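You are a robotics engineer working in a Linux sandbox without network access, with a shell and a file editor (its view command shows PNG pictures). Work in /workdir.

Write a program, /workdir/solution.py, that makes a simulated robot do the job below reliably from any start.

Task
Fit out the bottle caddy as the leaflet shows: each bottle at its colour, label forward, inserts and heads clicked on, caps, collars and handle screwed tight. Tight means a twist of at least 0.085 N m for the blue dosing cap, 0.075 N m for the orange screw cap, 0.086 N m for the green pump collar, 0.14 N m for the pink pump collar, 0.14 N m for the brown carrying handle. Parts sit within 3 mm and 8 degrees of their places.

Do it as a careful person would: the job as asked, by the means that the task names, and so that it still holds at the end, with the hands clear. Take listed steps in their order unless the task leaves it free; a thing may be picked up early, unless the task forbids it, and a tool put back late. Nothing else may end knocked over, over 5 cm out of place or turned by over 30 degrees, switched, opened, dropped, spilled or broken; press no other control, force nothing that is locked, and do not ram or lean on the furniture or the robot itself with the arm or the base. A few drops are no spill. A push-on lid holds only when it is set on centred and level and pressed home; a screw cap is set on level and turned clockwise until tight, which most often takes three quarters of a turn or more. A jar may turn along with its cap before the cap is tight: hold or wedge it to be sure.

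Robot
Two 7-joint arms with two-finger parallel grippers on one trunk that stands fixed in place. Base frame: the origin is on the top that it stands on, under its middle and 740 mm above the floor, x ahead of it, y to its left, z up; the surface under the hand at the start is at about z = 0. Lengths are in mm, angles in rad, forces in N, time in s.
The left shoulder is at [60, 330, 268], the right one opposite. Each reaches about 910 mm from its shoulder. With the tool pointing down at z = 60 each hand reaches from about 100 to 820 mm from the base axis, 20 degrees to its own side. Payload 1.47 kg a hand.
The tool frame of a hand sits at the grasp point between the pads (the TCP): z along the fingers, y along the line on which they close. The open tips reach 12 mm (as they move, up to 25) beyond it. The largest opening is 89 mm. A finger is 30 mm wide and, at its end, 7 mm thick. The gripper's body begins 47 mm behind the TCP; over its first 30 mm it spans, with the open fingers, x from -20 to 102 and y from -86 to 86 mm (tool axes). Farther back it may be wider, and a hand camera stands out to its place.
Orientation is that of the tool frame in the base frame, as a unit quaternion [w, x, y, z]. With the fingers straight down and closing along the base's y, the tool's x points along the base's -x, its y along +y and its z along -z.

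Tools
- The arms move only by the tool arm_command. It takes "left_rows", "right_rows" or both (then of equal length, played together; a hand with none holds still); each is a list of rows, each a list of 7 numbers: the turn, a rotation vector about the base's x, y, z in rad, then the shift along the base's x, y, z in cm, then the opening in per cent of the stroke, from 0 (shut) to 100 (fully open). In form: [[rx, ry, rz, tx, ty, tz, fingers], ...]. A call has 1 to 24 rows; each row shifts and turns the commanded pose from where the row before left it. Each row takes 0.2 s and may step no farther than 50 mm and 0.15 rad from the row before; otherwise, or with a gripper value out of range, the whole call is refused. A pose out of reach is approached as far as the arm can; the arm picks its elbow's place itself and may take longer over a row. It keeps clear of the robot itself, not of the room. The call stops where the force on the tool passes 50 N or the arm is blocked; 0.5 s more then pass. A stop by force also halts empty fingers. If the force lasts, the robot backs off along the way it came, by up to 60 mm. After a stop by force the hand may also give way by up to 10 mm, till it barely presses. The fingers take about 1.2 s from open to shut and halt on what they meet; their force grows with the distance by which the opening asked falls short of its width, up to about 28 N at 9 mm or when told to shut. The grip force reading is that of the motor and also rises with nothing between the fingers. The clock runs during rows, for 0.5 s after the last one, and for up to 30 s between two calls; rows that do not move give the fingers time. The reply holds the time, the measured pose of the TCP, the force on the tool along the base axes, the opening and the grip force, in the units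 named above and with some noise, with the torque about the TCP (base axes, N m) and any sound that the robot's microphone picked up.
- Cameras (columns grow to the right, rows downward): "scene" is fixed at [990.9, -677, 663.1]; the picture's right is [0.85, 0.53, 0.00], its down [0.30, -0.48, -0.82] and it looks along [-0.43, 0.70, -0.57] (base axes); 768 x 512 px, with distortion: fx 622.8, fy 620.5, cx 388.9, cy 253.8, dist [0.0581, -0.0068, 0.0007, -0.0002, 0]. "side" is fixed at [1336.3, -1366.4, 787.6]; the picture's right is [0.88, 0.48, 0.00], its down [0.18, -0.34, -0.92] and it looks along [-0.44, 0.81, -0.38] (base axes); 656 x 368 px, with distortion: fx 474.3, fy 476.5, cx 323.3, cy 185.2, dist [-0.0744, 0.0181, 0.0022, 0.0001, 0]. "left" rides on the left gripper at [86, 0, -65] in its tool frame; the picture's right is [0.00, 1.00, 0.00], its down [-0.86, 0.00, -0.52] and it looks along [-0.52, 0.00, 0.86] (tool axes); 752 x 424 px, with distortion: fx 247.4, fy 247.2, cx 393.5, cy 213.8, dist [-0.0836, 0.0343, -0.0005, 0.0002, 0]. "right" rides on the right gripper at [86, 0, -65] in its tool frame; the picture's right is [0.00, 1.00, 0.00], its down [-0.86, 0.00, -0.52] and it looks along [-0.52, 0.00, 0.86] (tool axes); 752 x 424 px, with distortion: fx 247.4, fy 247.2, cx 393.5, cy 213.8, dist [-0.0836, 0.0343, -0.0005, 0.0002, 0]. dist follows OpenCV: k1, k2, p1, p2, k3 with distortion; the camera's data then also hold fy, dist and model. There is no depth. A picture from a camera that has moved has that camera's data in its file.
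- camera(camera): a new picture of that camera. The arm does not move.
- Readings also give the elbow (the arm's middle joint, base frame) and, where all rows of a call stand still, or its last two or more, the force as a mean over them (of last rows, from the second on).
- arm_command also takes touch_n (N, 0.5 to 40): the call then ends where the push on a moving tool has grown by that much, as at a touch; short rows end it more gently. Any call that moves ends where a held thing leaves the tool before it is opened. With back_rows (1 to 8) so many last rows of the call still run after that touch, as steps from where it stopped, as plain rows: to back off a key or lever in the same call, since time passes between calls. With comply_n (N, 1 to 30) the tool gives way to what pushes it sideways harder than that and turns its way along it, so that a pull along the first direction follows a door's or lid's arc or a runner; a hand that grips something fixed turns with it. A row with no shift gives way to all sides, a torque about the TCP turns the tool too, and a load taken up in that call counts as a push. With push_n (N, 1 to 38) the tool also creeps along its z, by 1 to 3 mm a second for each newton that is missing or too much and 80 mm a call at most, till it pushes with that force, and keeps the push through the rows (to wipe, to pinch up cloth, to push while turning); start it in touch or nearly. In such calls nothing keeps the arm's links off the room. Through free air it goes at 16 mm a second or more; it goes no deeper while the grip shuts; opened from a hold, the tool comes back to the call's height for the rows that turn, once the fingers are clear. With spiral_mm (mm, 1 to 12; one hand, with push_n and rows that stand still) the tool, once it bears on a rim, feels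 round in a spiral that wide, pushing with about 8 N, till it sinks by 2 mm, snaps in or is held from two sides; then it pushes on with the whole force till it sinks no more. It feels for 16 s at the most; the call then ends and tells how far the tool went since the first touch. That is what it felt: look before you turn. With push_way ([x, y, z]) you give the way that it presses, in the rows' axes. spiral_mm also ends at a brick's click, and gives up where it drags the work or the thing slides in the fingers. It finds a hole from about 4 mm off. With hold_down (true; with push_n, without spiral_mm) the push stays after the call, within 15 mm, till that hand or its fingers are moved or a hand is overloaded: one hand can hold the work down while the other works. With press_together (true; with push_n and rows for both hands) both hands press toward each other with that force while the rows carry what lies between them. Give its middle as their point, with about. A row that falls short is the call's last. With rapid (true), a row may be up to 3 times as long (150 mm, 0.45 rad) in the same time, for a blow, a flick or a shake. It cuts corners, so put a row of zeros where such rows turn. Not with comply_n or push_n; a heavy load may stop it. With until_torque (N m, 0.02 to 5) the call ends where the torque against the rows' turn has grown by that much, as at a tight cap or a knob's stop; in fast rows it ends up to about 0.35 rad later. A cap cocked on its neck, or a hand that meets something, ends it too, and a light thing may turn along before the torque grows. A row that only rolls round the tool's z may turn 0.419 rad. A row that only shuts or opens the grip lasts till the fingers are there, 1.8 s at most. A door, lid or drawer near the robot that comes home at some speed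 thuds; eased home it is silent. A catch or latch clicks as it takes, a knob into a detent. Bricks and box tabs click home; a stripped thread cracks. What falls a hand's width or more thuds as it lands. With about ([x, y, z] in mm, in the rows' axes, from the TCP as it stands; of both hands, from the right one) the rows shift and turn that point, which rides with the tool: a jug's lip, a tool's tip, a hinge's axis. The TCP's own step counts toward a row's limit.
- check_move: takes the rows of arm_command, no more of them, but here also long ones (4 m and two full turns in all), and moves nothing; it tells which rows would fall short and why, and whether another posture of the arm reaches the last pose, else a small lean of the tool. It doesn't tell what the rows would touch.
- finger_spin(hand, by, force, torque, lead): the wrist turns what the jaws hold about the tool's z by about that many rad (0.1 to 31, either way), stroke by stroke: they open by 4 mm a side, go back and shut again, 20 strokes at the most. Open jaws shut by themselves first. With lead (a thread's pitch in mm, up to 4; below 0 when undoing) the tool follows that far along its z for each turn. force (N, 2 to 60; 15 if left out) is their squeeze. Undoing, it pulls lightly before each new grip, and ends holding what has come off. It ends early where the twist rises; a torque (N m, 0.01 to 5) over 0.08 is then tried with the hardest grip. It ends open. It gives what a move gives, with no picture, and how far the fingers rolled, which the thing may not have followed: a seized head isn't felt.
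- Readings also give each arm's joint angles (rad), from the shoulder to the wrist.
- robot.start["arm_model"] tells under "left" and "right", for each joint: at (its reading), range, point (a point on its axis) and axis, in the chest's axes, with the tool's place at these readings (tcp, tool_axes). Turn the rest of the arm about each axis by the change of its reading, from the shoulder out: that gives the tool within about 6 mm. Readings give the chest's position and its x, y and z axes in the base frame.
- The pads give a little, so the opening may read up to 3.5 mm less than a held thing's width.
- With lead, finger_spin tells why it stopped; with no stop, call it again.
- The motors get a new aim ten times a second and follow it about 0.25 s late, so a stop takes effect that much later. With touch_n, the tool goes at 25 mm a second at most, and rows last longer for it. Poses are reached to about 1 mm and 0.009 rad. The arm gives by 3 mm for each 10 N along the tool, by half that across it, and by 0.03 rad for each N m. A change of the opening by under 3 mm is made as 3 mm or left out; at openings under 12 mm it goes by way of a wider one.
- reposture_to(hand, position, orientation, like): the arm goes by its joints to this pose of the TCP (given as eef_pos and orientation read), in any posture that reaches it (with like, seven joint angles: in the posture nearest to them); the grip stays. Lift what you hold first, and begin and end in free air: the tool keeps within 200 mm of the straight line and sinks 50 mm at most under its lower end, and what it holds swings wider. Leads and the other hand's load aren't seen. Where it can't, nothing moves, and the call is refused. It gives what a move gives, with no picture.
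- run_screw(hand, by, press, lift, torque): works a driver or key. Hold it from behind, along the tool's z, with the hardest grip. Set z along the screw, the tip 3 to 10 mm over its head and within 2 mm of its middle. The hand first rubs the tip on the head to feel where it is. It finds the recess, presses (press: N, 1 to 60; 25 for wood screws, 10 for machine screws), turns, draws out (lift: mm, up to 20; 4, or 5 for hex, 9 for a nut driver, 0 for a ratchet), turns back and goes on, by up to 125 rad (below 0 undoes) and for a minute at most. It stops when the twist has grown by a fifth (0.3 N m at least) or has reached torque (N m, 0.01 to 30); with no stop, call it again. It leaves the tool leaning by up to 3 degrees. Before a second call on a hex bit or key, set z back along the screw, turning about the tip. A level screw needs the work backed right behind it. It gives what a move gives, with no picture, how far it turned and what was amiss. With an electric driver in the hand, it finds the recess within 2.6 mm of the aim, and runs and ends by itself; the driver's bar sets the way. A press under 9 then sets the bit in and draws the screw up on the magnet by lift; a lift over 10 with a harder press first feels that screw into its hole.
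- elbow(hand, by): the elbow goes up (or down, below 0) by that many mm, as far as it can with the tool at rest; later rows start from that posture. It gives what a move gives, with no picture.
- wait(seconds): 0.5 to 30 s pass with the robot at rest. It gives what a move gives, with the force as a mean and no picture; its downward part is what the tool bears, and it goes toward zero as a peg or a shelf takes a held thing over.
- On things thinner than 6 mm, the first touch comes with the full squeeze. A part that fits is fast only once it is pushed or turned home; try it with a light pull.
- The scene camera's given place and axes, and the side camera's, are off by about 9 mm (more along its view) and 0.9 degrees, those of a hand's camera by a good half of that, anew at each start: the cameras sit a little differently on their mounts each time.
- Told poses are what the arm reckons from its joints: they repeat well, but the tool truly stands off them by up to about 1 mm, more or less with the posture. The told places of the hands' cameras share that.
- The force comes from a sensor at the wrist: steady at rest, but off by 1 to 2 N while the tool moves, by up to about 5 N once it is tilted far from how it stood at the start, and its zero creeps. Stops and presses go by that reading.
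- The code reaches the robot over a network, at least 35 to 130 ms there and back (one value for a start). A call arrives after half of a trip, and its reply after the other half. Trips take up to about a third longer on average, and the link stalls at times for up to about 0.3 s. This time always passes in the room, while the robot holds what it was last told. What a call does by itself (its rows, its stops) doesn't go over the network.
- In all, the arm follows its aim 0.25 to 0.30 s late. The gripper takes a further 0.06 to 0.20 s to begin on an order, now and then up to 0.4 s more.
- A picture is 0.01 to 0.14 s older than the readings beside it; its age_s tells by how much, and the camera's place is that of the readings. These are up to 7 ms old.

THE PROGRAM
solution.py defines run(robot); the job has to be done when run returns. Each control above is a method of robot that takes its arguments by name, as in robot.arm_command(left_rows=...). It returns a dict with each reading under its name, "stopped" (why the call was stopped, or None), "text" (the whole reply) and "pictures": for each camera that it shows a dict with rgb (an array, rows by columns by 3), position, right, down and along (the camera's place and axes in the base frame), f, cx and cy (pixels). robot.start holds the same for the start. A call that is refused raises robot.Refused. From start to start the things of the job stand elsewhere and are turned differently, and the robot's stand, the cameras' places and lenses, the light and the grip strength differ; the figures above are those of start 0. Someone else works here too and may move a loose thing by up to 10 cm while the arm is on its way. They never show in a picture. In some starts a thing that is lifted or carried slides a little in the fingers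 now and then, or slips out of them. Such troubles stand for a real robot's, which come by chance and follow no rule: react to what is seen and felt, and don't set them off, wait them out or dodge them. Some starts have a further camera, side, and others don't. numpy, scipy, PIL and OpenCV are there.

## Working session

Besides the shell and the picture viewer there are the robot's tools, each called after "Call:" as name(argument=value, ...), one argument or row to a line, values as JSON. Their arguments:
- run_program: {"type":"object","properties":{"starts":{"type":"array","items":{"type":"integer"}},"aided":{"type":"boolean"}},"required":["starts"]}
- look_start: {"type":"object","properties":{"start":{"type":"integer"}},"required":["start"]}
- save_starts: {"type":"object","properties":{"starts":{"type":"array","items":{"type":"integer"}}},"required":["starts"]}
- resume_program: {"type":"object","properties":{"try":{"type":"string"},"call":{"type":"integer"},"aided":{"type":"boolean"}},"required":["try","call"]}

Start 0 reads:
time: 0.0
left_eef_pos: [416.1, 293.8, 280.8]
left_orientation: [0.001, 0.0, 1.0, 0.0]
left_force: [0.0, 0.0, 0.0]
left_torque: [0.0, 0.0, 0.0]
left_opening: 88.7
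left_finger_force: 0.0
left_joint angles: [0.97, -0.565, -0.7, 2.274, -0.363, 1.333, -2.702]
left_elbow: [18.1, 451.0, 537.1]
right_eef_pos: [383.4, -79.0, 333.6]
right_orientation: [0.0, 0.0, 1.0, 0.0]
right_force: [0.0, 0.0, 0.0]
right_torque: [0.0, 0.0, 0.0]
right_opening: 88.7
right_finger_force: 0.2
right_joint angles: [0.761, -0.236, -0.087, 1.986, -0.021, 1.393, -2.463]
right_elbow: [50.1, -346.2, 565.0]
chest position: [0.2, 0.1, 267.9]
chest axes: [[1.0, -0.0002, 0.0], [0.0002, 1.0, 0.0], [0.0, 0.0, 1.0]]
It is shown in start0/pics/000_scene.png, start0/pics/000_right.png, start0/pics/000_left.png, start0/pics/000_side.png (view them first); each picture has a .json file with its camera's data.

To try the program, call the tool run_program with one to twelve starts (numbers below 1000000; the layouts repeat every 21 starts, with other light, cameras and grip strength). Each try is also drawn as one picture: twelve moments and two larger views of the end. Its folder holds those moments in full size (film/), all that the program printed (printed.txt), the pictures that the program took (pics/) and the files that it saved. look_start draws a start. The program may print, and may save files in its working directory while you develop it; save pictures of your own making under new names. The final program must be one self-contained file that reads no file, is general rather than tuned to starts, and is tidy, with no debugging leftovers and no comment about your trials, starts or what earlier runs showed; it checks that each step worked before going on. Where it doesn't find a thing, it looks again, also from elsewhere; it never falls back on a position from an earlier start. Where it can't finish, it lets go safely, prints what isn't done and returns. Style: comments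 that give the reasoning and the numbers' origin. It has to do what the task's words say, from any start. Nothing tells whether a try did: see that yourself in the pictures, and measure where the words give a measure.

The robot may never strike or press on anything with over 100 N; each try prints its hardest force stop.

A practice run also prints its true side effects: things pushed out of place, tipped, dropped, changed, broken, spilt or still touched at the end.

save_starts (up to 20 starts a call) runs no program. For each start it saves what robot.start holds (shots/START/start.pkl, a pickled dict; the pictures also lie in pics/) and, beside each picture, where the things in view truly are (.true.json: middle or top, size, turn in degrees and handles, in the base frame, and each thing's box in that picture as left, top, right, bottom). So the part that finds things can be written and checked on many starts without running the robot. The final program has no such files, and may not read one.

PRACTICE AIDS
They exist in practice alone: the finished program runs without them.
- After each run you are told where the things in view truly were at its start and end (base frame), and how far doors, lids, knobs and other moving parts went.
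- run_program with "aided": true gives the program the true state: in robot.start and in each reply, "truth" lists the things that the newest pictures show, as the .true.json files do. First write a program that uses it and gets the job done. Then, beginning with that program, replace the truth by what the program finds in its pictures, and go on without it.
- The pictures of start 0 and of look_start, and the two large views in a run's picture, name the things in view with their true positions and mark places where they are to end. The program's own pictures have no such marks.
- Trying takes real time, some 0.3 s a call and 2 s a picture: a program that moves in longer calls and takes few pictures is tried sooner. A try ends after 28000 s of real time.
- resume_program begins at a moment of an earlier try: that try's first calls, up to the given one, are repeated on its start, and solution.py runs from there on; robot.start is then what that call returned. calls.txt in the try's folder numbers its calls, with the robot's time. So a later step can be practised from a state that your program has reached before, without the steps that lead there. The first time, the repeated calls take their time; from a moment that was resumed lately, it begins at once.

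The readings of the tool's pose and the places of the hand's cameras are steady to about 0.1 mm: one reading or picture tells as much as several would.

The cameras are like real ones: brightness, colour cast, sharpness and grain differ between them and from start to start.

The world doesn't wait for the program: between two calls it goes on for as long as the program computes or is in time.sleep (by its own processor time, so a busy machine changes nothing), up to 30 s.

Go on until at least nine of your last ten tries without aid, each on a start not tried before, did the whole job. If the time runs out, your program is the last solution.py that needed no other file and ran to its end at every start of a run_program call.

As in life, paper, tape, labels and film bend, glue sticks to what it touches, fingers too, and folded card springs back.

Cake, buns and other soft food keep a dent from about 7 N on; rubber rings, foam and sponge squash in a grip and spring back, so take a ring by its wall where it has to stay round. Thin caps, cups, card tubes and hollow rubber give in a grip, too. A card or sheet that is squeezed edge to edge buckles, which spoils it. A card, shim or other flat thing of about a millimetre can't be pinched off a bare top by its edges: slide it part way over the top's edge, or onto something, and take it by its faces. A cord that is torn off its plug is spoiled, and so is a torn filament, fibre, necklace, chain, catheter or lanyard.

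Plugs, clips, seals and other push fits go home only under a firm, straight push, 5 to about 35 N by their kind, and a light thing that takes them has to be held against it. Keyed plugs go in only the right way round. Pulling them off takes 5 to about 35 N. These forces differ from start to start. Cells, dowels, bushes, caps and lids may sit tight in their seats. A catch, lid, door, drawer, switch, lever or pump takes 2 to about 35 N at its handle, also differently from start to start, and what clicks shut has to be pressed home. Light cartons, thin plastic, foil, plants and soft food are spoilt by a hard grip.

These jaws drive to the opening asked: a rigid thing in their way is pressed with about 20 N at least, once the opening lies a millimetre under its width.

```bash
cd /workdir; ls -laR . | head -60; nproc; free -g; python3 -c "import numpy, scipy, cv2, PIL; print(numpy.__version__, scipy.__version__, cv2.__version__, PIL.__version__)"; python3 --version
```

```text
.:
total 16
drwxr-xr-x  4 agent agent 4096 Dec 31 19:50 .
drwxr-xr-x 22 root  root  4096 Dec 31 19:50 ..
drwxr-xr-x  2 agent agent 4096 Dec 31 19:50 pics
drwxr-xr-x  3 agent agent 4096 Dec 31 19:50 start0

./pics:
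total 8
drwxr-xr-x 2 agent agent 4096 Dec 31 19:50 .
drwxr-xr-x 4 agent agent 4096 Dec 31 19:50 ..

./start0:
total 12
drwxr-xr-x 3 agent agent 4096 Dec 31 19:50 .
drwxr-xr-x 4 agent agent 4096 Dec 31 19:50 ..
drwxr-xr-x 2 agent agent 4096 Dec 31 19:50 pics

./start0/pics:
total 1876
drwxr-xr-x 2 agent agent   4096 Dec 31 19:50 .
drwxr-xr-x 3 agent agent   4096 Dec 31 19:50 ..
-rw-r--r-- 1 agent agent    273 Jan  1  1970 000_left.json
-rw-r--r-- 1 agent agent 487408 Jan  1  1970 000_left.png
-rw-r--r-- 1 agent agent    272 Jan  1  1970 000_right.json
-rw-r--r-- 1 agent agent 491316 Jan  1  1970 000_right.png
-rw-r--r-- 1 agent agent    274 Jan  1  1970 000_scene.json
-rw-r--r-- 1 agent agent 522932 Jan  1  1970 000_scene.png
-rw-r--r-- 1 agent agent    275 Jan  1  1970 000_side.json
-rw-r--r-- 1 agent agent 389196 Jan  1  1970 000_side.png
2
               total        used        free      shared  buff/cache   available
Mem:               3           0           3           0           0           3
Swap:              0           0           0
2.3.5 1.16.1 4.12.0 12.3.0
Python 3.13.15
```

View /workdir/start0/pics/000_scene.png

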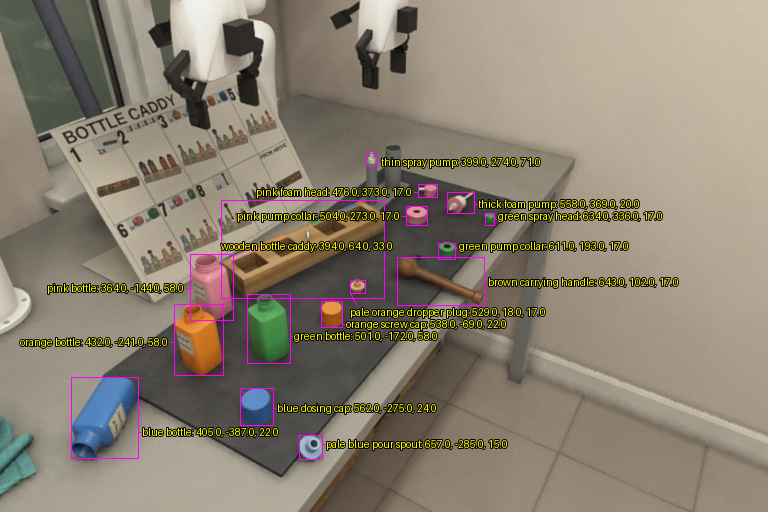

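View /workdir/start0/pics/000_right.png

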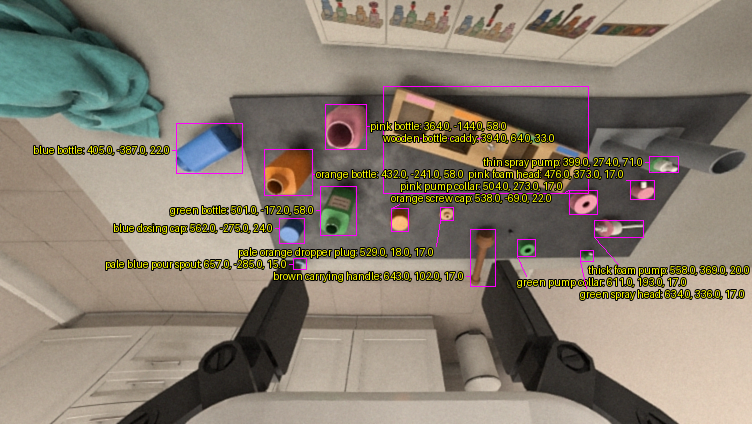

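View /workdir/start0/pics/000_left.png

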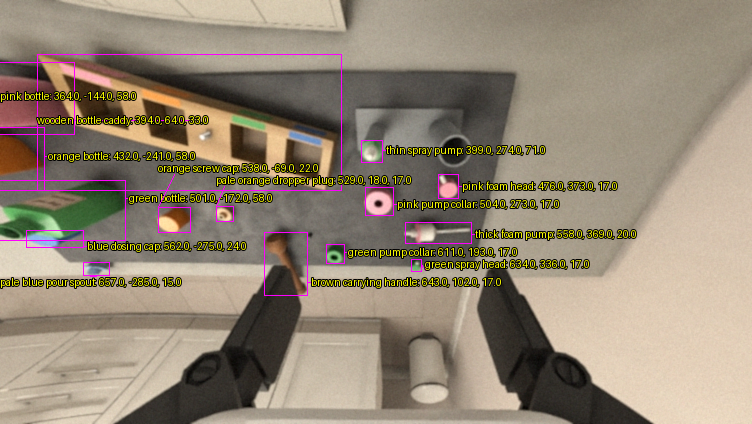

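View /workdir/start0/pics/000_side.png

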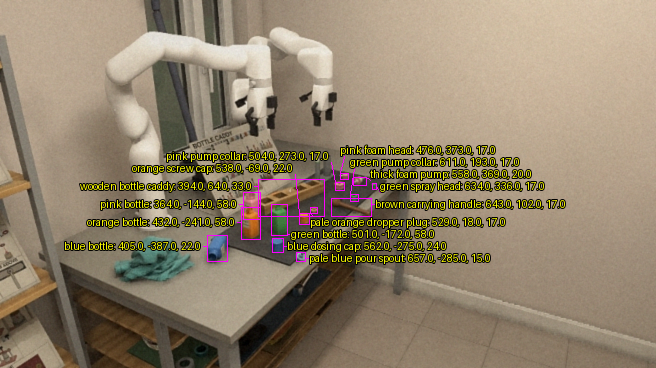

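Call:
save_starts(
  starts=[0,1,2,3,4,5,6,7,8,9,10,11,12,13,14,15,16,17,18,19],
)

```text
shots/0: start.pkl, pics/000_scene.true.json, pics/000_right.true.json, pics/000_left.true.json, pics/000_side.true.json
shots/1: start.pkl, pics/000_scene.true.json, pics/000_right.true.json, pics/000_left.true.json, pics/000_side.true.json
shots/2: start.pkl, pics/000_scene.true.json, pics/000_right.true.json, pics/000_left.true.json, pics/000_side.true.json
shots/3: start.pkl, pics/000_scene.true.json, pics/000_right.true.json, pics/000_left.true.json, pics/000_side.true.json
shots/4: start.pkl, pics/000_scene.true.json, pics/000_right.true.json, pics/000_left.true.json, pics/000_side.true.json
shots/5: start.pkl, pics/000_scene.true.json, pics/000_right.true.json, pics/000_left.true.json, pics/000_side.true.json
shots/6: start.pkl, pics/000_scene.true.json, pics/000_right.true.json, pics/000_left.true.json, pics/000_side.true.json
shots/7: start.pkl, pics/000_scene.true.json, pics/000_right.true.json, pics/000_left.true.json, pics/000_side.true.json
shots/8: start.pkl, pics/000_scene.true.json, pics/000_right.true.json, pics/000_left.true.json, pics/000_side.true.json
shots/9: start.pkl, pics/000_scene.true.json, pics/000_right.true.json, pics/000_left.true.json, pics/000_side.true.json
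shots/10: start.pkl, pics/000_scene.true.json, pics/000_right.true.json, pics/000_left.true.json, pics/000_side.true.json
shots/11: start.pkl, pics/000_scene.true.json, pics/000_right.true.json, pics/000_left.true.json, pics/000_side.true.json
shots/12: start.pkl, pics/000_scene.true.json, pics/000_right.true.json, pics/000_left.true.json, pics/000_side.true.json
shots/13: start.pkl, pics/000_scene.true.json, pics/000_right.true.json, pics/000_left.true.json, pics/000_side.true.json
shots/14: start.pkl, pics/000_scene.true.json, pics/000_right.true.json, pics/000_left.true.json, pics/000_side.true.json
shots/15: start.pkl, pics/000_scene.true.json, pics/000_right.true.json, pics/000_left.true.json, pics/000_side.true.json
shots/16: start.pkl, pics/000_scene.true.json, pics/000_right.true.json, pics/000_left.true.json, pics/000_side.true.json
shots/17: start.pkl, pics/000_scene.true.json, pics/000_right.true.json, pics/000_left.true.json, pics/000_side.true.json
shots/18: start.pkl, pics/000_scene.true.json, pics/000_right.true.json, pics/000_left.true.json, pics/000_side.true.json
shots/19: start.pkl, pics/000_scene.true.json, pics/000_right.true.json, pics/000_left.true.json, pics/000_side.true.json
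```

```bash
cd /workdir; cat start0/pics/*.json; ls -R shots | head -40
```

```text
{"position": [329.4, 293.6, 345.8], "right": [0.0014, 1.0, -0.0006], "down": [0.8552, -0.0009, 0.5182], "along": [0.5182, -0.0012, -0.8552], "f": 247.4, "cx": 393.5, "cy": 213.8, "fy": 247.2, "dist": [-0.0836, 0.0343, -0.0005, 0.0002, 0], "model": "radial", "age_s": 0.027}{"position": [297.3, -78.4, 398.0], "right": [0.0008, 1.0, -0.0009], "down": [0.8566, -0.0002, 0.5161], "along": [0.5161, -0.0012, -0.8566], "f": 247.4, "cx": 393.5, "cy": 213.8, "fy": 247.2, "dist": [-0.0836, 0.0343, -0.0005, 0.0002, 0], "model": "radial", "age_s": 0.02}{"position": [990.9, -677.0, 663.1], "right": [0.8488, 0.5287, 0.0], "down": [0.3018, -0.4845, -0.8211], "along": [-0.4341, 0.6969, -0.5708], "f": 622.8, "cx": 388.9, "cy": 253.8, "fy": 620.5, "dist": [0.0581, -0.0068, 0.0007, -0.0002, 0], "model": "radial", "age_s": 0.022}{"position": [1336.3, -1366.4, 787.6], "right": [0.8768, 0.4809, 0.0], "down": [0.1842, -0.3359, -0.9237], "along": [-0.4442, 0.8099, -0.3831], "f": 474.3, "cx": 323.3, "cy": 185.2, "fy": 476.5, "dist": [-0.0744, 0.0181, 0.0022, 0.0001, 0], "model": "radial", "age_s": 0.026}shots:
0
1
10
11
12
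13
14
15
16
17
18
19
2
3
4
5
6
7
8
9

shots/0:
pics
start.pkl

shots/0/pics:
000_left.json
000_left.png
000_left.true.json
000_right.json
000_right.png
000_right.true.json
000_scene.json
000_scene.png
000_scene.true.json
000_side.json
000_side.png
000_side.true.json
```

```bash
cd /workdir; cat shots/0/pics/000_scene.true.json; echo; python3 -c "
import pickle
s=pickle.load(open('shots/0/start.pkl','rb'))
for k,v in s.items():
    if k=='pictures':
        for c,p in v.items(): print(c,{kk:(vv if kk!='rgb' else vv.shape) for kk,vv in p.items()})
    else: print(k,':',v)
"
```

```text
{"time_s": 0.0, "things": [{"name": "wooden bottle caddy", "centre": [394.0, 64.0, 33.0], "size": [310.0, 70.0, 50.0], "yaw": -107.0, "tilt": 0, "foot_top_z": [8.0, 58.0], "box": [221, 200, 384, 298]}, {"name": "blue bottle", "centre": [405.0, -387.0, 22.0], "size": [44.0, 44.0, 100.0], "yaw": -154.0, "tilt": 90, "foot_top_z": [0.0, 44.0], "box": [71, 377, 138, 458]}, {"name": "green bottle", "centre": [501.0, -172.0, 58.0], "size": [44.0, 44.0, 100.0], "yaw": -108.0, "tilt": 0, "foot_top_z": [8.0, 108.0], "box": [247, 294, 290, 363]}, {"name": "orange bottle", "centre": [432.0, -241.0, 58.0], "size": [44.0, 44.0, 100.0], "yaw": -4.0, "tilt": 0, "foot_top_z": [8.0, 108.0], "box": [174, 304, 223, 375]}, {"name": "pink bottle", "centre": [364.0, -144.0, 58.0], "size": [44.0, 44.0, 100.0], "yaw": -5.0, "tilt": 0, "foot_top_z": [8.0, 108.0], "box": [190, 254, 233, 320]}, {"name": "thin spray pump", "centre": [399.0, 274.0, 71.0], "size": [22.0, 22.0, 110.0], "yaw": 90.0, "tilt": 0, "foot_top_z": [16.0, 126.0], "box": [366, 153, 377, 166]}, {"name": "thick foam pump", "centre": [558.0, 369.0, 20.0], "size": [34.0, 34.0, 110.0], "yaw": 0.0, "tilt": 83, "foot_top_z": [-6.0, 46.0], "box": [447, 192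, 474, 213]}, {"name": "pale blue pour spout", "centre": [657.0, -285.0, 15.0], "size": [30.0, 30.0, 21.0], "yaw": 119.0, "tilt": 29, "foot_top_z": [-5.0, 34.0], "box": [299, 435, 322, 459]}, {"name": "blue dosing cap", "centre": [562.0, -275.0, 24.0], "size": [37.0, 37.0, 31.0], "yaw": 7.0, "tilt": 0, "foot_top_z": [8.0, 39.0], "box": [240, 388, 273, 425]}, {"name": "pale orange dropper plug", "centre": [529.0, 18.0, 17.0], "size": [25.0, 25.0, 18.0], "yaw": -119.0, "tilt": 0, "foot_top_z": [8.0, 26.0], "box": [350, 280, 365, 293]}, {"name": "orange screw cap", "centre": [538.0, -69.0, 22.0], "size": [32.0, 32.0, 28.0], "yaw": -130.0, "tilt": 0, "foot_top_z": [8.0, 36.0], "box": [321, 301, 342, 327]}, {"name": "green pump collar", "centre": [611.0, 193.0, 17.0], "size": [29.0, 29.0, 18.0], "yaw": 92.0, "tilt": 0, "foot_top_z": [8.0, 26.0], "box": [438, 243, 455, 259]}, {"name": "green spray head", "centre": [634.0, 336.0, 17.0], "size": [16.0, 19.0, 18.0], "yaw": -105.0, "tilt": 0, "foot_top_z": [8.0, 26.0], "box": [485, 213, 494, 225]}, {"name": "pink pump collar", "centre": [504.0, 273.0, 17.0], "size": [41.0, 41.0, 18.0], "yaw": 90.0, "tilt": 0, "foot_top_z": [8.0, 26.0], "box": [406, 206, 427, 225]}, {"name": "pink foam head", "centre": [476.0, 373.0, 17.0], "size": [26.0, 38.0, 18.0], "yaw": -59.0, "tilt": 0, "foot_top_z": [8.0, 26.0], "box": [418, 184, 437, 197]}, {"name": "brown carrying handle", "centre": [643.0, 102.0, 17.0], "size": [34.0, 34.0, 152.0], "yaw": 53.0, "tilt": 82, "foot_top_z": [-13.0, 47.0], "box": [397, 257, 484, 305]}]}
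stopped : None
text : time: 0.0
left_eef_pos: [416.1, 293.8, 280.8]
left_orientation: [0.001, 0.0, 1.0, 0.0]
left_force: [0.0, 0.0, 0.0]
left_torque: [0.0, 0.0, 0.0]
left_opening: 88.7
left_finger_force: 0.0
left_joint angles: [0.97, -0.565, -0.7, 2.274, -0.363, 1.333, -2.702]
left_elbow: [18.1, 451.0, 537.1]
right_eef_pos: [383.4, -79.0, 333.6]
right_orientation: [0.0, 0.0, 1.0, 0.0]
right_force: [0.0, 0.0, 0.0]
right_torque: [0.0, 0.0, 0.0]
right_opening: 88.7
right_finger_force: 0.2
right_joint angles: [0.761, -0.236, -0.087, 1.986, -0.021, 1.393, -2.463]
right_elbow: [50.1, -346.2, 565.0]
chest position: [0.2, 0.1, 267.9]
chest axes: [[1.0, -0.0002, 0.0], [0.0002, 1.0, 0.0], [0.0, 0.0, 1.0]]
time : 0.0
left_eef_pos : [416.1, 293.8, 280.8]
left_orientation : [0.001, 0.0, 1.0, 0.0]
left_force : [0.0, 0.0, 0.0]
left_torque : [0.0, 0.0, 0.0]
left_opening : 88.7
left_finger_force : 0.0
left_joint angles : [0.97, -0.565, -0.7, 2.274, -0.363, 1.333, -2.702]
left_elbow : [18.1, 451.0, 537.1]
right_eef_pos : [383.4, -79.0, 333.6]
right_orientation : [0.0, 0.0, 1.0, 0.0]
right_force : [0.0, 0.0, 0.0]
right_torque : [0.0, 0.0, 0.0]
right_opening : 88.7
right_finger_force : 0.2
right_joint angles : [0.761, -0.236, -0.087, 1.986, -0.021, 1.393, -2.463]
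right_elbow : [50.1, -346.2, 565.0]
chest position : [0.2, 0.1, 267.9]
chest axes : [[1.0, -0.0002, 0.0], [0.0002, 1.0, 0.0], [0.0, 0.0, 1.0]]
scene {'position': array([ 990.9, -677. ,  663.1]), 'right': array([0.8488, 0.5287, 0.    ]), 'down': array([ 0.3018, -0.4845, -0.8211]), 'along': array([-0.4341,  0.6969, -0.5708]), 'f': 622.8, 'cx': 388.9, 'cy': 253.8, 'fy': 620.5, 'dist': array([ 0.0581, -0.0068,  0.0007, -0.0002,  0.    ]), 'model': 'radial', 'age_s': 0.022, 'rgb': (512, 768, 3)}
right {'position': array([297.3, -78.4, 398. ]), 'right': array([ 8.e-04,  1.e+00, -9.e-04]), 'down': array([ 8.566e-01, -2.000e-04,  5.161e-01]), 'along': array([ 0.5161, -0.0012, -0.8566]), 'f': 247.4, 'cx': 393.5, 'cy': 213.8, 'fy': 247.2, 'dist': array([-0.0836,  0.0343, -0.0005,  0.0002,  0.    ]), 'model': 'radial', 'age_s': 0.02, 'rgb': (424, 752, 3)}
left {'position': array([329.4, 293.6, 345.8]), 'right': array([ 1.4e-03,  1.0e+00, -6.0e-04]), 'down': array([ 0.8552, -0.0009,  0.5182]), 'along': array([ 0.5182, -0.0012, -0.8552]), 'f': 247.4, 'cx': 393.5, 'cy': 213.8, 'fy': 247.2, 'dist': array([-0.0836,  0.0343, -0.0005,  0.0002,  0.    ]), 'model': 'radial', 'age_s': 0.027, 'rgb': (424, 752, 3)}
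side {'position': array([ 1336.3, -1366.4,   787.6]), 'right': array([0.8768, 0.4809, 0.    ]), 'down': array([ 0.1842, -0.3359, -0.9237]), 'along': array([-0.4442,  0.8099, -0.3831]), 'f': 474.3, 'cx': 323.3, 'cy': 185.2, 'fy': 476.5, 'dist': array([-0.0744,  0.0181,  0.0022,  0.0001,  0.    ]), 'model': 'radial', 'age_s': 0.026, 'rgb': (368, 656, 3)}
arm_model : {'left': {'at': [0.97023, -0.56514, -0.70058, 2.27329, -0.3632, 1.33378, -2.70229], 'range': [[-3.05433, 3.05433], [-2.02458, 2.05949], [-3.05433, 3.05433], [-0.05236, 3.15905], [-3.05433, 3.05433], [-1.65806, 3.10669], [-3.05433, 3.05433]], 'point': [[60.0, 330.0, 0.0], [60.0, 330.0, 0.0], [-28.7, 459.5, 247.5], [18.4, 450.6, 269.0], [346.8, 326.5, 259.6], [346.8, 326.5, 259.6], [415.7, 294.1, 162.7]], 'axis': [[0.0, 0.0, -1.0], [0.825, 0.5651, 0.0], [0.3026, -0.4418, -0.8445], [0.3231, 0.8811, -0.3452], [-0.8799, 0.414, 0.2332], [0.4258, 0.9048, 0.0002], [-0.0015, 0.0005, 1.0]], 'slides': [False, False, False, False, False, False, False], 'tcp': [415.9, 294.0, 12.9], 'tool_axes': [[-1.0, 0.0006, -0.0015], [0.0006, 1.0, -0.0005], [0.0015, -0.0005, -1.0]]}, 'right': {'at': [0.76061, -0.23632, -0.08814, 1.98549, -0.02112, 1.3926, -2.46283], 'range': [[-3.05433, 3.05433], [-2.02458, 2.05949], [-3.05433, 3.05433], [-0.05236, 3.15905], [-3.05433, 3.05433], [-1.65806, 3.10669], [-3.05433, 3.05433]], 'point': [[60.0, -330.0, 0.0], [60.0, -330.0, 0.0], [10.3, -377.3, 284.9], [50.3, -345.6, 297.1], [324.4, -126.6, 312.3], [324.4, -126.6, 312.3], [383.5, -79.0, 215.2]], 'axis': [[0.0, 0.0, 1.0], [-0.6894, 0.7244, 0.0], [-0.1696, -0.1615, 0.9722], [-0.6248, 0.7805, 0.0206], [0.7659, 0.6178, -0.1782], [-0.6278, 0.7784, -0.0001], [-0.0007, -0.0008, -1.0]], 'slides': [False, False, False, False, False, False, False], 'tcp':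 [383.4, -79.1, 65.5], 'tool_axes': [[-1.0, -0.0001, 0.0007], [-0.0001, 1.0, -0.0008], [-0.0007, -0.0008, -1.0]]}}
```

Call:
save_starts(
  starts=[20,21,22,23,24,25,26,27,28,29,30,31,32,33,34,35,36,37,38,39],
)

```text
shots/20: start.pkl, pics/000_scene.true.json, pics/000_right.true.json, pics/000_left.true.json, pics/000_side.true.json
shots/21: start.pkl, pics/000_scene.true.json, pics/000_right.true.json, pics/000_left.true.json, pics/000_side.true.json
shots/22: start.pkl, pics/000_scene.true.json, pics/000_right.true.json, pics/000_left.true.json, pics/000_side.true.json
shots/23: start.pkl, pics/000_scene.true.json, pics/000_right.true.json, pics/000_left.true.json, pics/000_side.true.json
shots/24: start.pkl, pics/000_scene.true.json, pics/000_right.true.json, pics/000_left.true.json, pics/000_side.true.json
shots/25: start.pkl, pics/000_scene.true.json, pics/000_right.true.json, pics/000_left.true.json, pics/000_side.true.json
shots/26: start.pkl, pics/000_scene.true.json, pics/000_right.true.json, pics/000_left.true.json, pics/000_side.true.json
shots/27: start.pkl, pics/000_scene.true.json, pics/000_right.true.json, pics/000_left.true.json, pics/000_side.true.json
shots/28: start.pkl, pics/000_scene.true.json, pics/000_right.true.json, pics/000_left.true.json, pics/000_side.true.json
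shots/29: start.pkl, pics/000_scene.true.json, pics/000_right.true.json, pics/000_left.true.json, pics/000_side.true.json
shots/30: start.pkl, pics/000_scene.true.json, pics/000_right.true.json, pics/000_left.true.json, pics/000_side.true.json
shots/31: start.pkl, pics/000_scene.true.json, pics/000_right.true.json, pics/000_left.true.json, pics/000_side.true.json
shots/32: start.pkl, pics/000_scene.true.json, pics/000_right.true.json, pics/000_left.true.json, pics/000_side.true.json
shots/33: start.pkl, pics/000_scene.true.json, pics/000_right.true.json, pics/000_left.true.json, pics/000_side.true.json
shots/34: start.pkl, pics/000_scene.true.json, pics/000_right.true.json, pics/000_left.true.json, pics/000_side.true.json
shots/35: start.pkl, pics/000_scene.true.json, pics/000_right.true.json, pics/000_left.true.json, pics/000_side.true.json
shots/36: start.pkl, pics/000_scene.true.json, pics/000_right.true.json, pics/000_left.true.json, pics/000_side.true.json
shots/37: start.pkl, pics/000_scene.true.json, pics/000_right.true.json, pics/000_left.true.json, pics/000_side.true.json
shots/38: start.pkl, pics/000_scene.true.json, pics/000_right.true.json, pics/000_left.true.json, pics/000_side.true.json
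shots/39: start.pkl, pics/000_scene.true.json, pics/000_right.true.json, pics/000_left.true.json, pics/000_side.true.json
```

```bash
cd /workdir; mkdir -p dev view; cat > dev/mont.py <<'EOF'
import sys, cv2, numpy as np
def mont(files, out, cols=2, scale=1.0, labels=None):
    ims=[cv2.imread(f) if isinstance(f,str) else f for f in files]
    h=max(i.shape[0] for i in ims); w=max(i.shape[1] for i in ims)
    rows=(len(ims)+cols-1)//cols
    M=np.zeros((rows*h,cols*w,3),np.uint8)
    for k,i in enumerate(ims):
        r,c=divmod(k,cols); M[r*h:r*h+i.shape[0],c*w:c*w+i.shape[1]]=i
        t=labels[k] if labels else (files[k] if isinstance(files[k],str) else '')
        cv2.putText(M,str(t)[-40:],(c*w+4,r*h+14),cv2.FONT_HERSHEY_SIMPLEX,0.5,(0,255,255),1)
    if scale!=1: M=cv2.resize(M,None,fx=scale,fy=scale,interpolation=cv2.INTER_AREA if scale<1 else cv2.INTER_CUBIC)
    cv2.imwrite(out,M)
if __name__=='__main__':
    mont(sys.argv[4:],sys.argv[1],int(sys.argv[2]),float(sys.argv[3]))
EOF
python3 dev/mont.py view/a.png 2 1 shots/{1,2,3,4,5,6}/pics/000_scene.png
python3 -c "
import cv2
im=cv2.imread('shots/0/pics/000_scene.png')
cv2.imwrite('view/b.png',cv2.resize(im[60:320,40:330],None,fx=4,fy=4,interpolation=cv2.INTER_CUBIC))
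"
```

```text
(no output)
```

View /workdir/view/a.png

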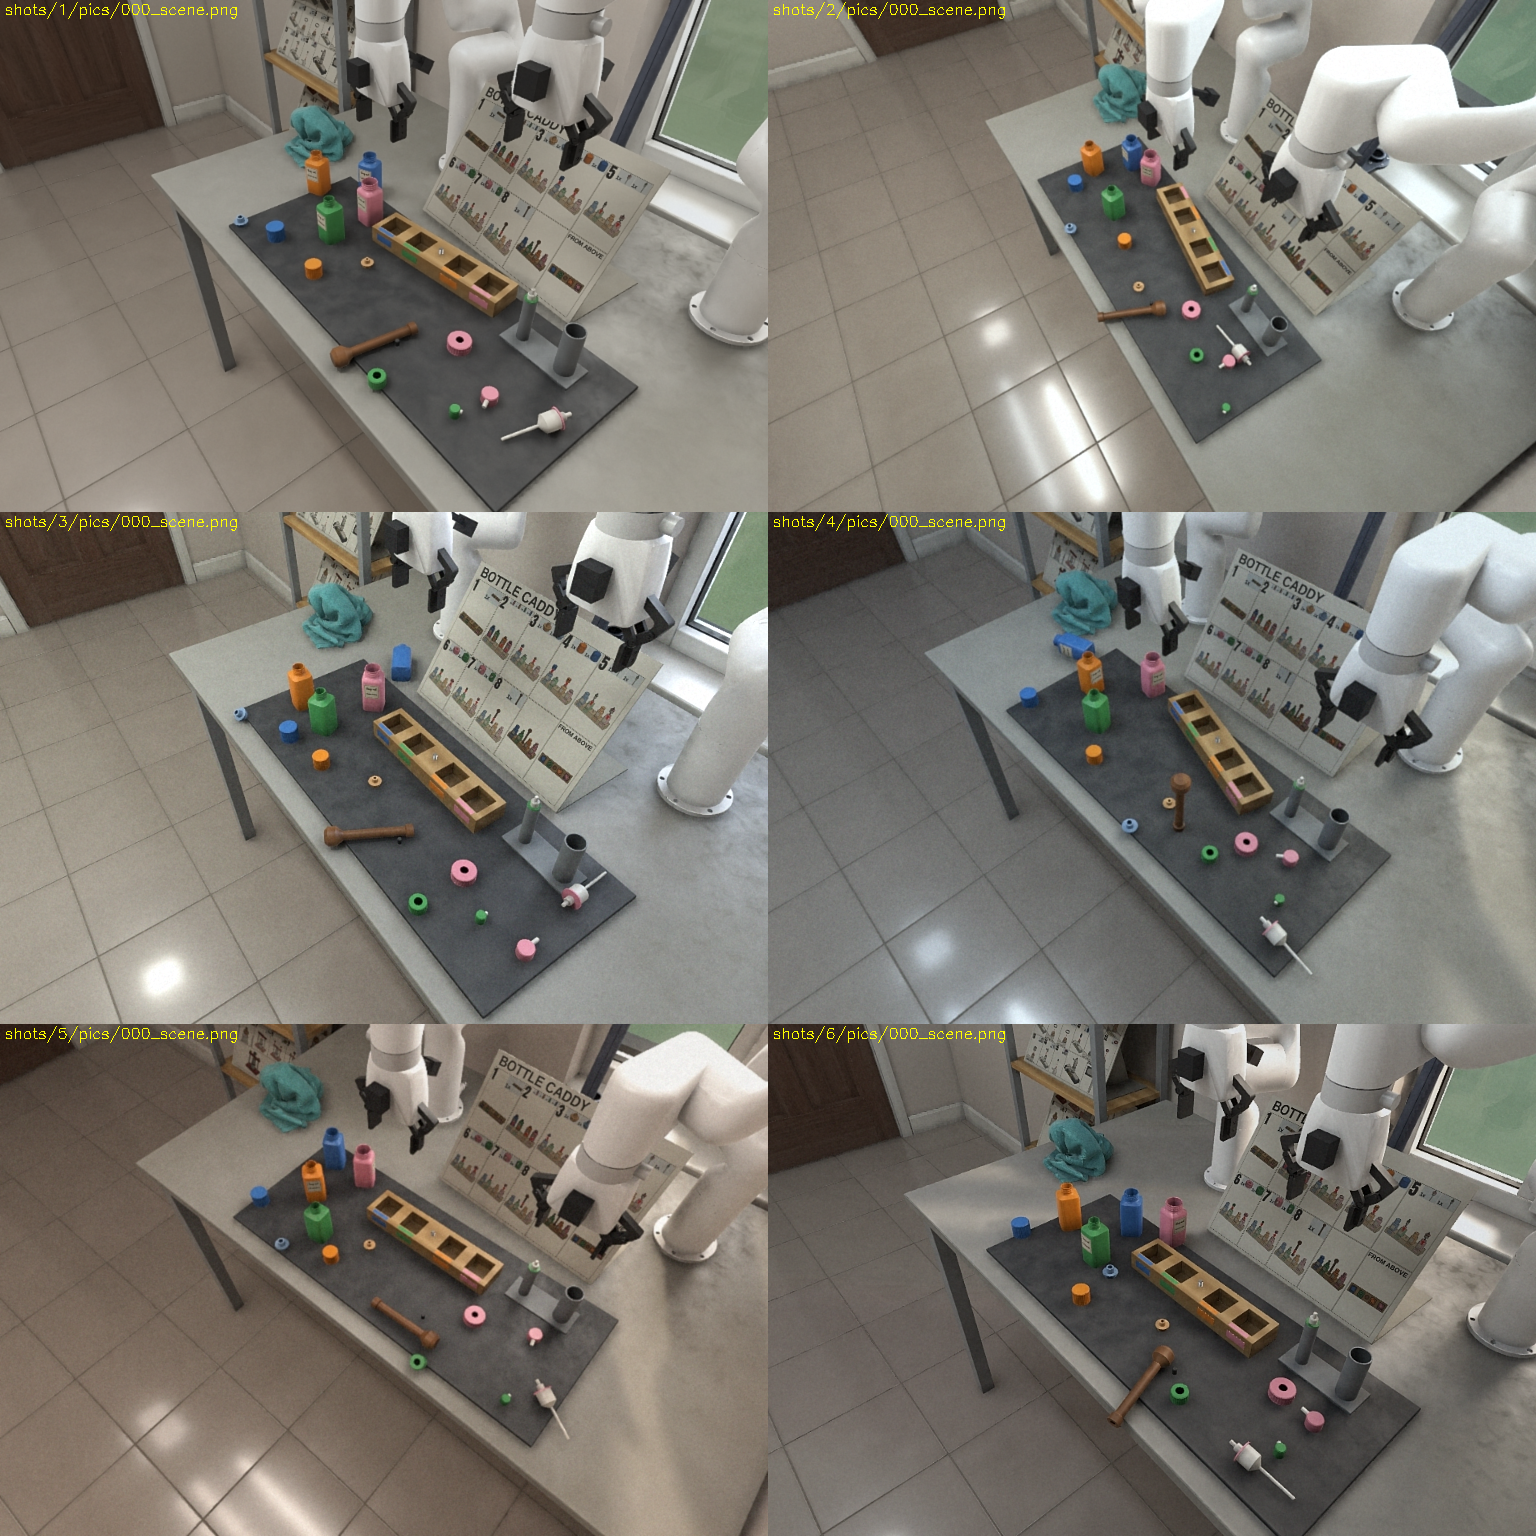

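View /workdir/view/b.png

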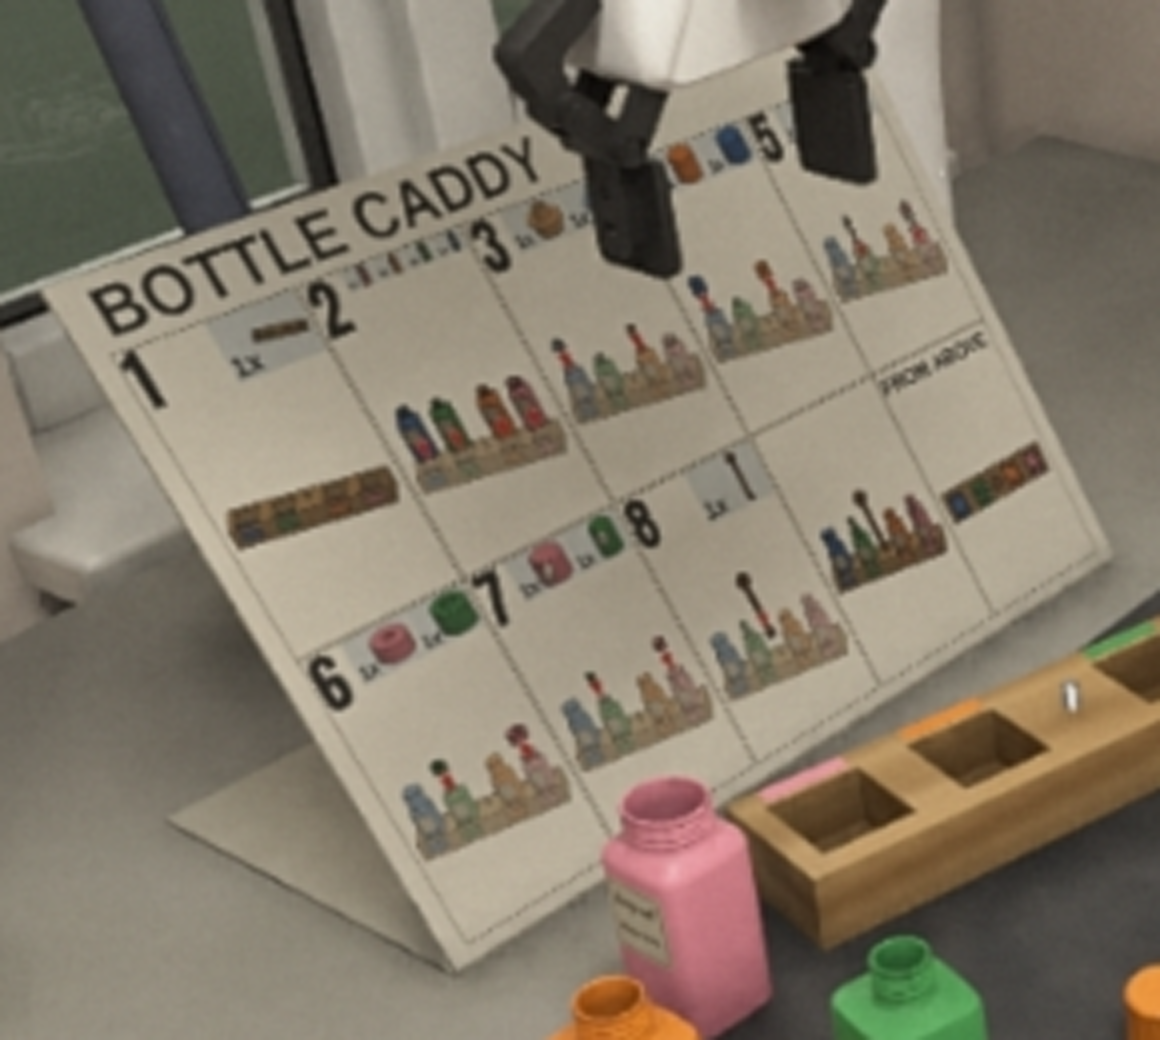

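```bash
cd /workdir; cat > dev/truth.py <<'EOF'
import json,glob,pickle
def truth(s):
    T={}
    for f in sorted(glob.glob(f'/workdir/shots/{s}/pics/*.true.json')):
        for t in json.load(open(f))['things']:
            T.setdefault(t['name'],t)
    return T
def start(s): return pickle.load(open(f'/workdir/shots/{s}/start.pkl','rb'))
EOF
python3 -c "
import sys; sys.path.insert(0,'dev')
from truth import *
names=list(truth(0))
allT={s:truth(s) for s in range(40)}
an=set()
for s in allT: an|=set(allT[s])
print(an-set(names))
for n in names:
    print(n, allT[0][n]['size'])
    L=[]
    for s in range(21):
        t=allT[s].get(n)
        if t is None: L.append('%d:--'%s); continue
        L.append('%d:(%d,%d,%d y%d t%d)'%(s,*t['centre'],t['yaw'],t['tilt']))
    print('  ',' '.join(L))
"
```

```text
set()
wooden bottle caddy [310.0, 70.0, 50.0]
   0:(394,64,33 y-107 t0) 1:(373,-74,33 y97 t0) 2:(402,-83,33 y-100 t0) 3:(420,21,33 y90 t0) 4:(394,45,33 y73 t0) 5:(425,-70,33 y90 t0) 6:(425,-70,33 y90 t0) 7:(425,-70,33 y90 t0) 8:(382,44,33 y-98 t0) 9:(431,-47,33 y122 t0) 10:(423,-71,33 y91 t0) 11:(425,-70,33 y90 t0) 12:(421,-63,33 y92 t0) 13:(425,30,33 y90 t0) 14:(425,-70,33 y90 t0) 15:(438,13,33 y79 t0) 16:(423,-62,33 y92 t0) 17:(425,30,33 y90 t0) 18:(389,7,33 y81 t0) 19:(425,-70,33 y90 t0) 20:(425,30,33 y90 t0)
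blue bottle [44.0, 44.0, 100.0]
   0:(405,-387,22 y-154 t90) 1:(321,-370,58 y113 t0) 2:(402,-378,58 y90 t0) 3:(268,-289,22 y-39 t90) 4:(417,-419,22 y-163 t90) 5:(382,-395,58 y-59 t0) 6:(385,-314,58 y-47 t0) 7:(363,-363,58 y-2 t0) 8:(332,-314,58 y137 t0) 9:(348,-434,58 y20 t0) 10:(252,-343,22 y-93 t90) 11:(385,-378,58 y-159 t0) 12:(490,-437,58 y135 t0) 13:(405,-315,58 y105 t0) 14:(340,-408,58 y-81 t0) 15:(332,-414,22 y-25 t90) 16:(358,-412,58 y-51 t0) 17:(415,-415,22 y-26 t90) 18:(462,-336,58 y-15 t0) 19:(275,-433,22 y-92 t90) 20:(276,-315,22 y137 t90)
green bottle [44.0, 44.0, 100.0]
   0:(501,-172,58 y-108 t0) 1:(486,-283,58 y90 t0) 2:(526,-257,58 y9 t0) 3:(526,-209,58 y26 t0) 4:(526,-182,58 y16 t0) 5:(559,-273,58 y6 t0) 6:(500,-285,58 y90 t0) 7:(500,-285,58 y90 t0) 8:(523,-152,58 y-91 t0) 9:(476,-286,58 y90 t0) 10:(470,-289,58 y151 t0) 11:(509,-243,58 y160 t0) 12:(502,-276,58 y92 t0) 13:(467,-175,58 y-65 t0) 14:(510,-266,58 y148 t0) 15:(500,-185,58 y90 t0) 16:(504,-275,58 y92 t0) 17:(509,-160,58 y4 t0) 18:(519,-139,58 y41 t0) 19:(464,-286,58 y-167 t0) 20:(468,-162,58 y-177 t0)
orange bottle [44.0, 44.0, 100.0]
   0:(432,-241,58 y-4 t0) 1:(409,-451,58 y112 t0) 2:(503,-417,58 y-73 t0) 3:(521,-303,58 y-95 t0) 4:(465,-282,58 y-177 t0) 5:(484,-360,58 y138 t0) 6:(472,-416,58 y-111 t0) 7:(456,-435,58 y-62 t0) 8:(500,-221,58 y-156 t0) 9:(491,-432,58 y76 t0) 10:(518,-375,58 y74 t0) 11:(474,-391,58 y78 t0) 12:(504,-361,58 y92 t0) 13:(555,-419,22 y-149 t90) 14:(476,-370,58 y-42 t0) 15:(458,-340,58 y-1 t0) 16:(469,-351,58 y-171 t0) 17:(479,-271,58 y148 t0) 18:(478,-254,58 y113 t0) 19:(506,-442,58 y-56 t0) 20:(448,-280,58 y160 t0)
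pink bottle [44.0, 44.0, 100.0]
   0:(364,-144,58 y-5 t0) 1:(386,-283,58 y90 t0) 2:(388,-305,58 y123 t0) 3:(400,-210,58 y135 t0) 4:(365,-184,58 y170 t0) 5:(378,-304,58 y-148 t0) 6:(342,-233,58 y175 t0) 7:(410,-288,58 y-2 t0) 8:(377,-195,58 y143 t0) 9:(366,-248,58 y88 t0) 10:(368,-273,58 y-22 t0) 11:(424,-264,58 y-86 t0) 12:(402,-262,58 y60 t0) 13:(384,-186,58 y-41 t0) 14:(400,-285,58 y90 t0) 15:(400,-185,58 y90 t0) 16:(404,-278,58 y92 t0) 17:(412,-167,58 y0 t0) 18:(352,-200,58 y-172 t0) 19:(355,-273,58 y78 t0) 20:(384,-173,58 y-67 t0)
thin spray pump [22.0, 22.0, 110.0]
   0:(399,274,71 y90 t0) 1:(385,147,71 y90 t0) 2:(405,137,71 y90 t0) 3:(396,236,71 y90 t0) 4:(400,245,71 y90 t0) 5:(400,145,71 y90 t0) 6:(400,145,71 y90 t0) 7:(400,145,71 y90 t0) 8:(400,245,71 y90 t0) 9:(400,145,71 y90 t0) 10:(395,143,71 y91 t0) 11:(400,145,71 y90 t0) 12:(390,151,71 y92 t0) 13:(400,245,71 y90 t0) 14:(400,145,71 y90 t0) 15:(400,245,71 y90 t0) 16:(392,152,71 y92 t0) 17:(400,245,71 y90 t0) 18:(400,245,71 y90 t0) 19:(400,145,71 y90 t0) 20:(400,245,71 y90 t0)
thick foam pump [34.0, 34.0, 110.0]
   0:(558,369,20 y0 t83) 1:(504,276,21 y-115 t83) 2:(482,192,20 y-11 t83) 3:(392,360,21 y92 t83) 4:(604,401,21 y2 t83) 5:(575,312,20 y-26 t83) 6:(604,230,20 y3 t83) 7:(617,288,21 y-83 t83) 8:(621,362,20 y-165 t83) 9:(590,351,13 y141 t83) 10:(460,398,13 y-126 t83) 11:(449,314,20 y-17 t83) 12:(472,225,20 y87 t83) 13:(628,387,22 y116 t90) 14:(498,244,20 y6 t83) 15:(430,316,26 y-46 t83) 16:(448,220,20 y-173 t83) 17:(633,374,21 y-106 t83) 18:(563,429,21 y34 t83) 19:(440,304,20 y71 t83) 20:(447,277,22 y146 t84)
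pale blue pour spout [30.0, 30.0, 21.0]
   0:(657,-285,15 y119 t29) 1:(613,-440,19 y-136 t0) 2:(647,-266,19 y-69 t0) 3:(651,-346,15 y124 t39) 4:(644,65,19 y138 t0) 5:(635,-314,19 y113 t0) 6:(507,-232,19 y91 t0) 7:(661,-422,14 y33 t25) 8:(622,-311,19 y84 t0) 9:(625,-415,19 y55 t0) 10:(656,-73,15 y110 t41) 11:(629,-404,19 y179 t0) 12:(660,4,15 y-105 t69) 13:(662,-58,14 y-44 t25) 14:(659,-195,15 y-100 t30) 15:(658,-1,15 y110 t35) 16:(646,-118,19 y135 t0) 17:(661,-291,14 y152 t26) 18:(658,-173,15 y86 t39) 19:(643,-128,19 y-138 t0) 20:(658,33,15 y80 t35)
blue dosing cap [37.0, 37.0, 31.0]
   0:(562,-275,24 y7 t0) 1:(576,-355,24 y90 t0) 2:(572,-388,24 y-50 t0) 3:(596,-227,24 y-5 t0) 4:(596,-341,24 y33 t0) 5:(578,-444,24 y-100 t0) 6:(567,-457,24 y-69 t0) 7:(599,-386,24 y-75 t0) 8:(562,-355,24 y-43 t0) 9:(561,-371,24 y-116 t0) 10:(602,-311,24 y-155 t0) 11:(561,-395,24 y71 t0) 12:(594,-345,24 y92 t0) 13:(600,-272,24 y78 t0) 14:(590,-357,24 y90 t0) 15:(609,-313,24 y-19 t0) 16:(577,-355,24 y85 t0) 17:(554,-264,24 y-152 t0) 18:(607,-275,24 y141 t0) 19:(538,-341,24 y-17 t0) 20:(590,-221,24 y161 t0)
pale orange dropper plug [25.0, 25.0, 18.0]
   0:(529,18,17 y-119 t0) 1:(481,-166,17 y155 t0) 2:(583,-35,17 y-139 t0) 3:(529,-20,17 y-65 t0) 4:(555,77,17 y37 t0) 5:(515,-169,17 y129 t0) 6:(524,-62,17 y51 t0) 7:(493,-15,17 y159 t0) 8:(498,-102,17 y112 t0) 9:(587,-106,17 y113 t0) 10:(536,-201,17 y145 t0) 11:(505,-15,17 y84 t0) 12:(516,-35,17 y11 t0) 13:(546,66,17 y83 t0) 14:(535,-152,17 y-114 t0) 15:(564,72,17 y90 t0) 16:(577,-86,17 y16 t0) 17:(500,-24,17 y-134 t0) 18:(507,84,17 y26 t0) 19:(522,-198,17 y16 t0) 20:(544,-54,17 y-10 t0)
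orange screw cap [32.0, 32.0, 28.0]
   0:(538,-69,22 y-130 t0) 1:(576,-210,22 y90 t0) 2:(550,-159,22 y-172 t0) 3:(584,-122,22 y90 t0) 4:(590,-112,22 y90 t0) 5:(590,-212,22 y90 t0) 6:(590,-212,22 y90 t0) 7:(539,-218,22 y-98 t0) 8:(590,-112,22 y90 t0) 9:(590,-212,22 y90 t0) 10:(568,-101,22 y-170 t0) 11:(542,-149,22 y7 t0) 12:(537,-138,22 y-154 t0) 13:(575,-120,22 y-112 t0) 14:(590,-212,22 y90 t0) 15:(551,-112,22 y12 t0) 16:(536,-149,22 y-97 t0) 17:(579,-23,22 y137 t0) 18:(536,-43,22 y-34 t0) 19:(588,-198,22 y33 t0) 20:(590,-112,22 y90 t0)
green pump collar [29.0, 29.0, 18.0]
   0:(611,193,17 y92 t0) 1:(634,67,17 y77 t0) 2:(562,171,17 y-5 t0) 3:(619,230,17 y127 t0) 4:(577,207,17 y-33 t0) 5:(657,78,15 y171 t27) 6:(602,65,17 y-14 t0) 7:(604,104,17 y99 t0) 8:(543,168,17 y-142 t0) 9:(646,120,17 y-28 t0) 10:(559,151,17 y85 t0) 11:(589,76,17 y-34 t0) 12:(554,138,17 y155 t0) 13:(571,225,17 y23 t0) 14:(658,159,14 y-69 t24) 15:(637,250,17 y167 t0) 16:(624,111,17 y-154 t0) 17:(623,237,17 y150 t0) 18:(601,212,17 y-108 t0) 19:(572,167,17 y-136 t0) 20:(603,272,17 y130 t0)
green spray head [16.0, 19.0, 18.0]
   0:(634,336,17 y-105 t0) 1:(578,186,17 y-148 t0) 2:(573,289,17 y121 t0) 3:(554,303,17 y-99 t0) 4:(554,345,17 y91 t0) 5:(612,241,17 y-103 t0) 6:(559,227,17 y-40 t0) 7:(570,347,7 y-96 t90) 8:(562,319,17 y-179 t0) 9:(639,194,17 y1 t0) 10:(640,281,17 y76 t0) 11:(613,241,17 y150 t0) 12:(635,283,17 y54 t0) 13:(549,390,17 y-107 t0) 14:(611,235,17 y178 t0) 15:(537,341,17 y85 t0) 16:(593,293,17 y24 t0) 17:(595,446,7 y177 t91) 18:(637,301,17 y85 t0) 19:(579,311,17 y30 t0) 20:(610,370,17 y-121 t0)
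pink pump collar [41.0, 41.0, 18.0]
   0:(504,273,17 y90 t0) 1:(481,94,17 y101 t0) 2:(513,78,17 y160 t0) 3:(525,229,17 y-59 t0) 4:(513,236,17 y114 t0) 5:(512,103,17 y-161 t0) 6:(476,165,17 y118 t0) 7:(512,104,17 y54 t0) 8:(482,247,17 y-151 t0) 9:(484,158,17 y-139 t0) 10:(534,84,17 y159 t0) 11:(468,174,17 y9 t0) 12:(495,154,17 y92 t0) 13:(464,268,17 y5 t0) 14:(479,131,17 y51 t0) 15:(511,262,17 y-110 t0) 16:(497,155,17 y92 t0) 17:(538,263,17 y-60 t0) 18:(511,152,17 y-168 t0) 19:(481,164,17 y-37 t0) 20:(532,200,17 y-152 t0)
pink foam head [26.0, 38.0, 18.0]
   0:(476,373,17 y-59 t0) 1:(524,200,17 y113 t0) 2:(517,216,17 y90 t0) 3:(532,377,17 y-88 t0) 4:(480,302,17 y42 t0) 5:(477,215,17 y105 t0) 6:(483,225,17 y-5 t0) 7:(527,182,17 y102 t0) 8:(463,343,17 y-157 t0) 9:(546,270,17 y81 t0) 10:(476,255,17 y-136 t0) 11:(523,272,17 y62 t0) 12:(466,348,12 y-175 t90) 13:(528,296,17 y-111 t0) 14:(505,323,17 y5 t26) 15:(485,327,17 y8 t0) 16:(500,259,17 y-131 t0) 17:(487,352,17 y-62 t0) 18:(511,325,17 y90 t0) 19:(508,248,17 y-68 t0) 20:(558,368,17 y89 t0)
brown carrying handle [34.0, 34.0, 152.0]
   0:(643,102,17 y53 t82) 1:(593,8,18 y78 t91) 2:(629,14,19 y-82 t84) 3:(606,75,18 y-119 t91) 4:(575,125,84 y90 t0) 5:(612,7,22 y-14 t88) 6:(636,14,18 y67 t83) 7:(638,12,19 y82 t84) 8:(623,88,18 y103 t91) 9:(576,-11,22 y-136 t88) 10:(602,5,20 y55 t85) 11:(575,25,84 y90 t0) 12:(522,15,22 y-156 t88) 13:(616,105,18 y-76 t91) 14:(529,2,22 y126 t88) 15:(639,93,19 y5 t84) 16:(552,12,22 y52 t88) 17:(631,116,18 y-34 t91) 18:(631,129,18 y-127 t91) 19:(608,46,18 y78 t91) 20:(605,90,18 y1 t91)
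```

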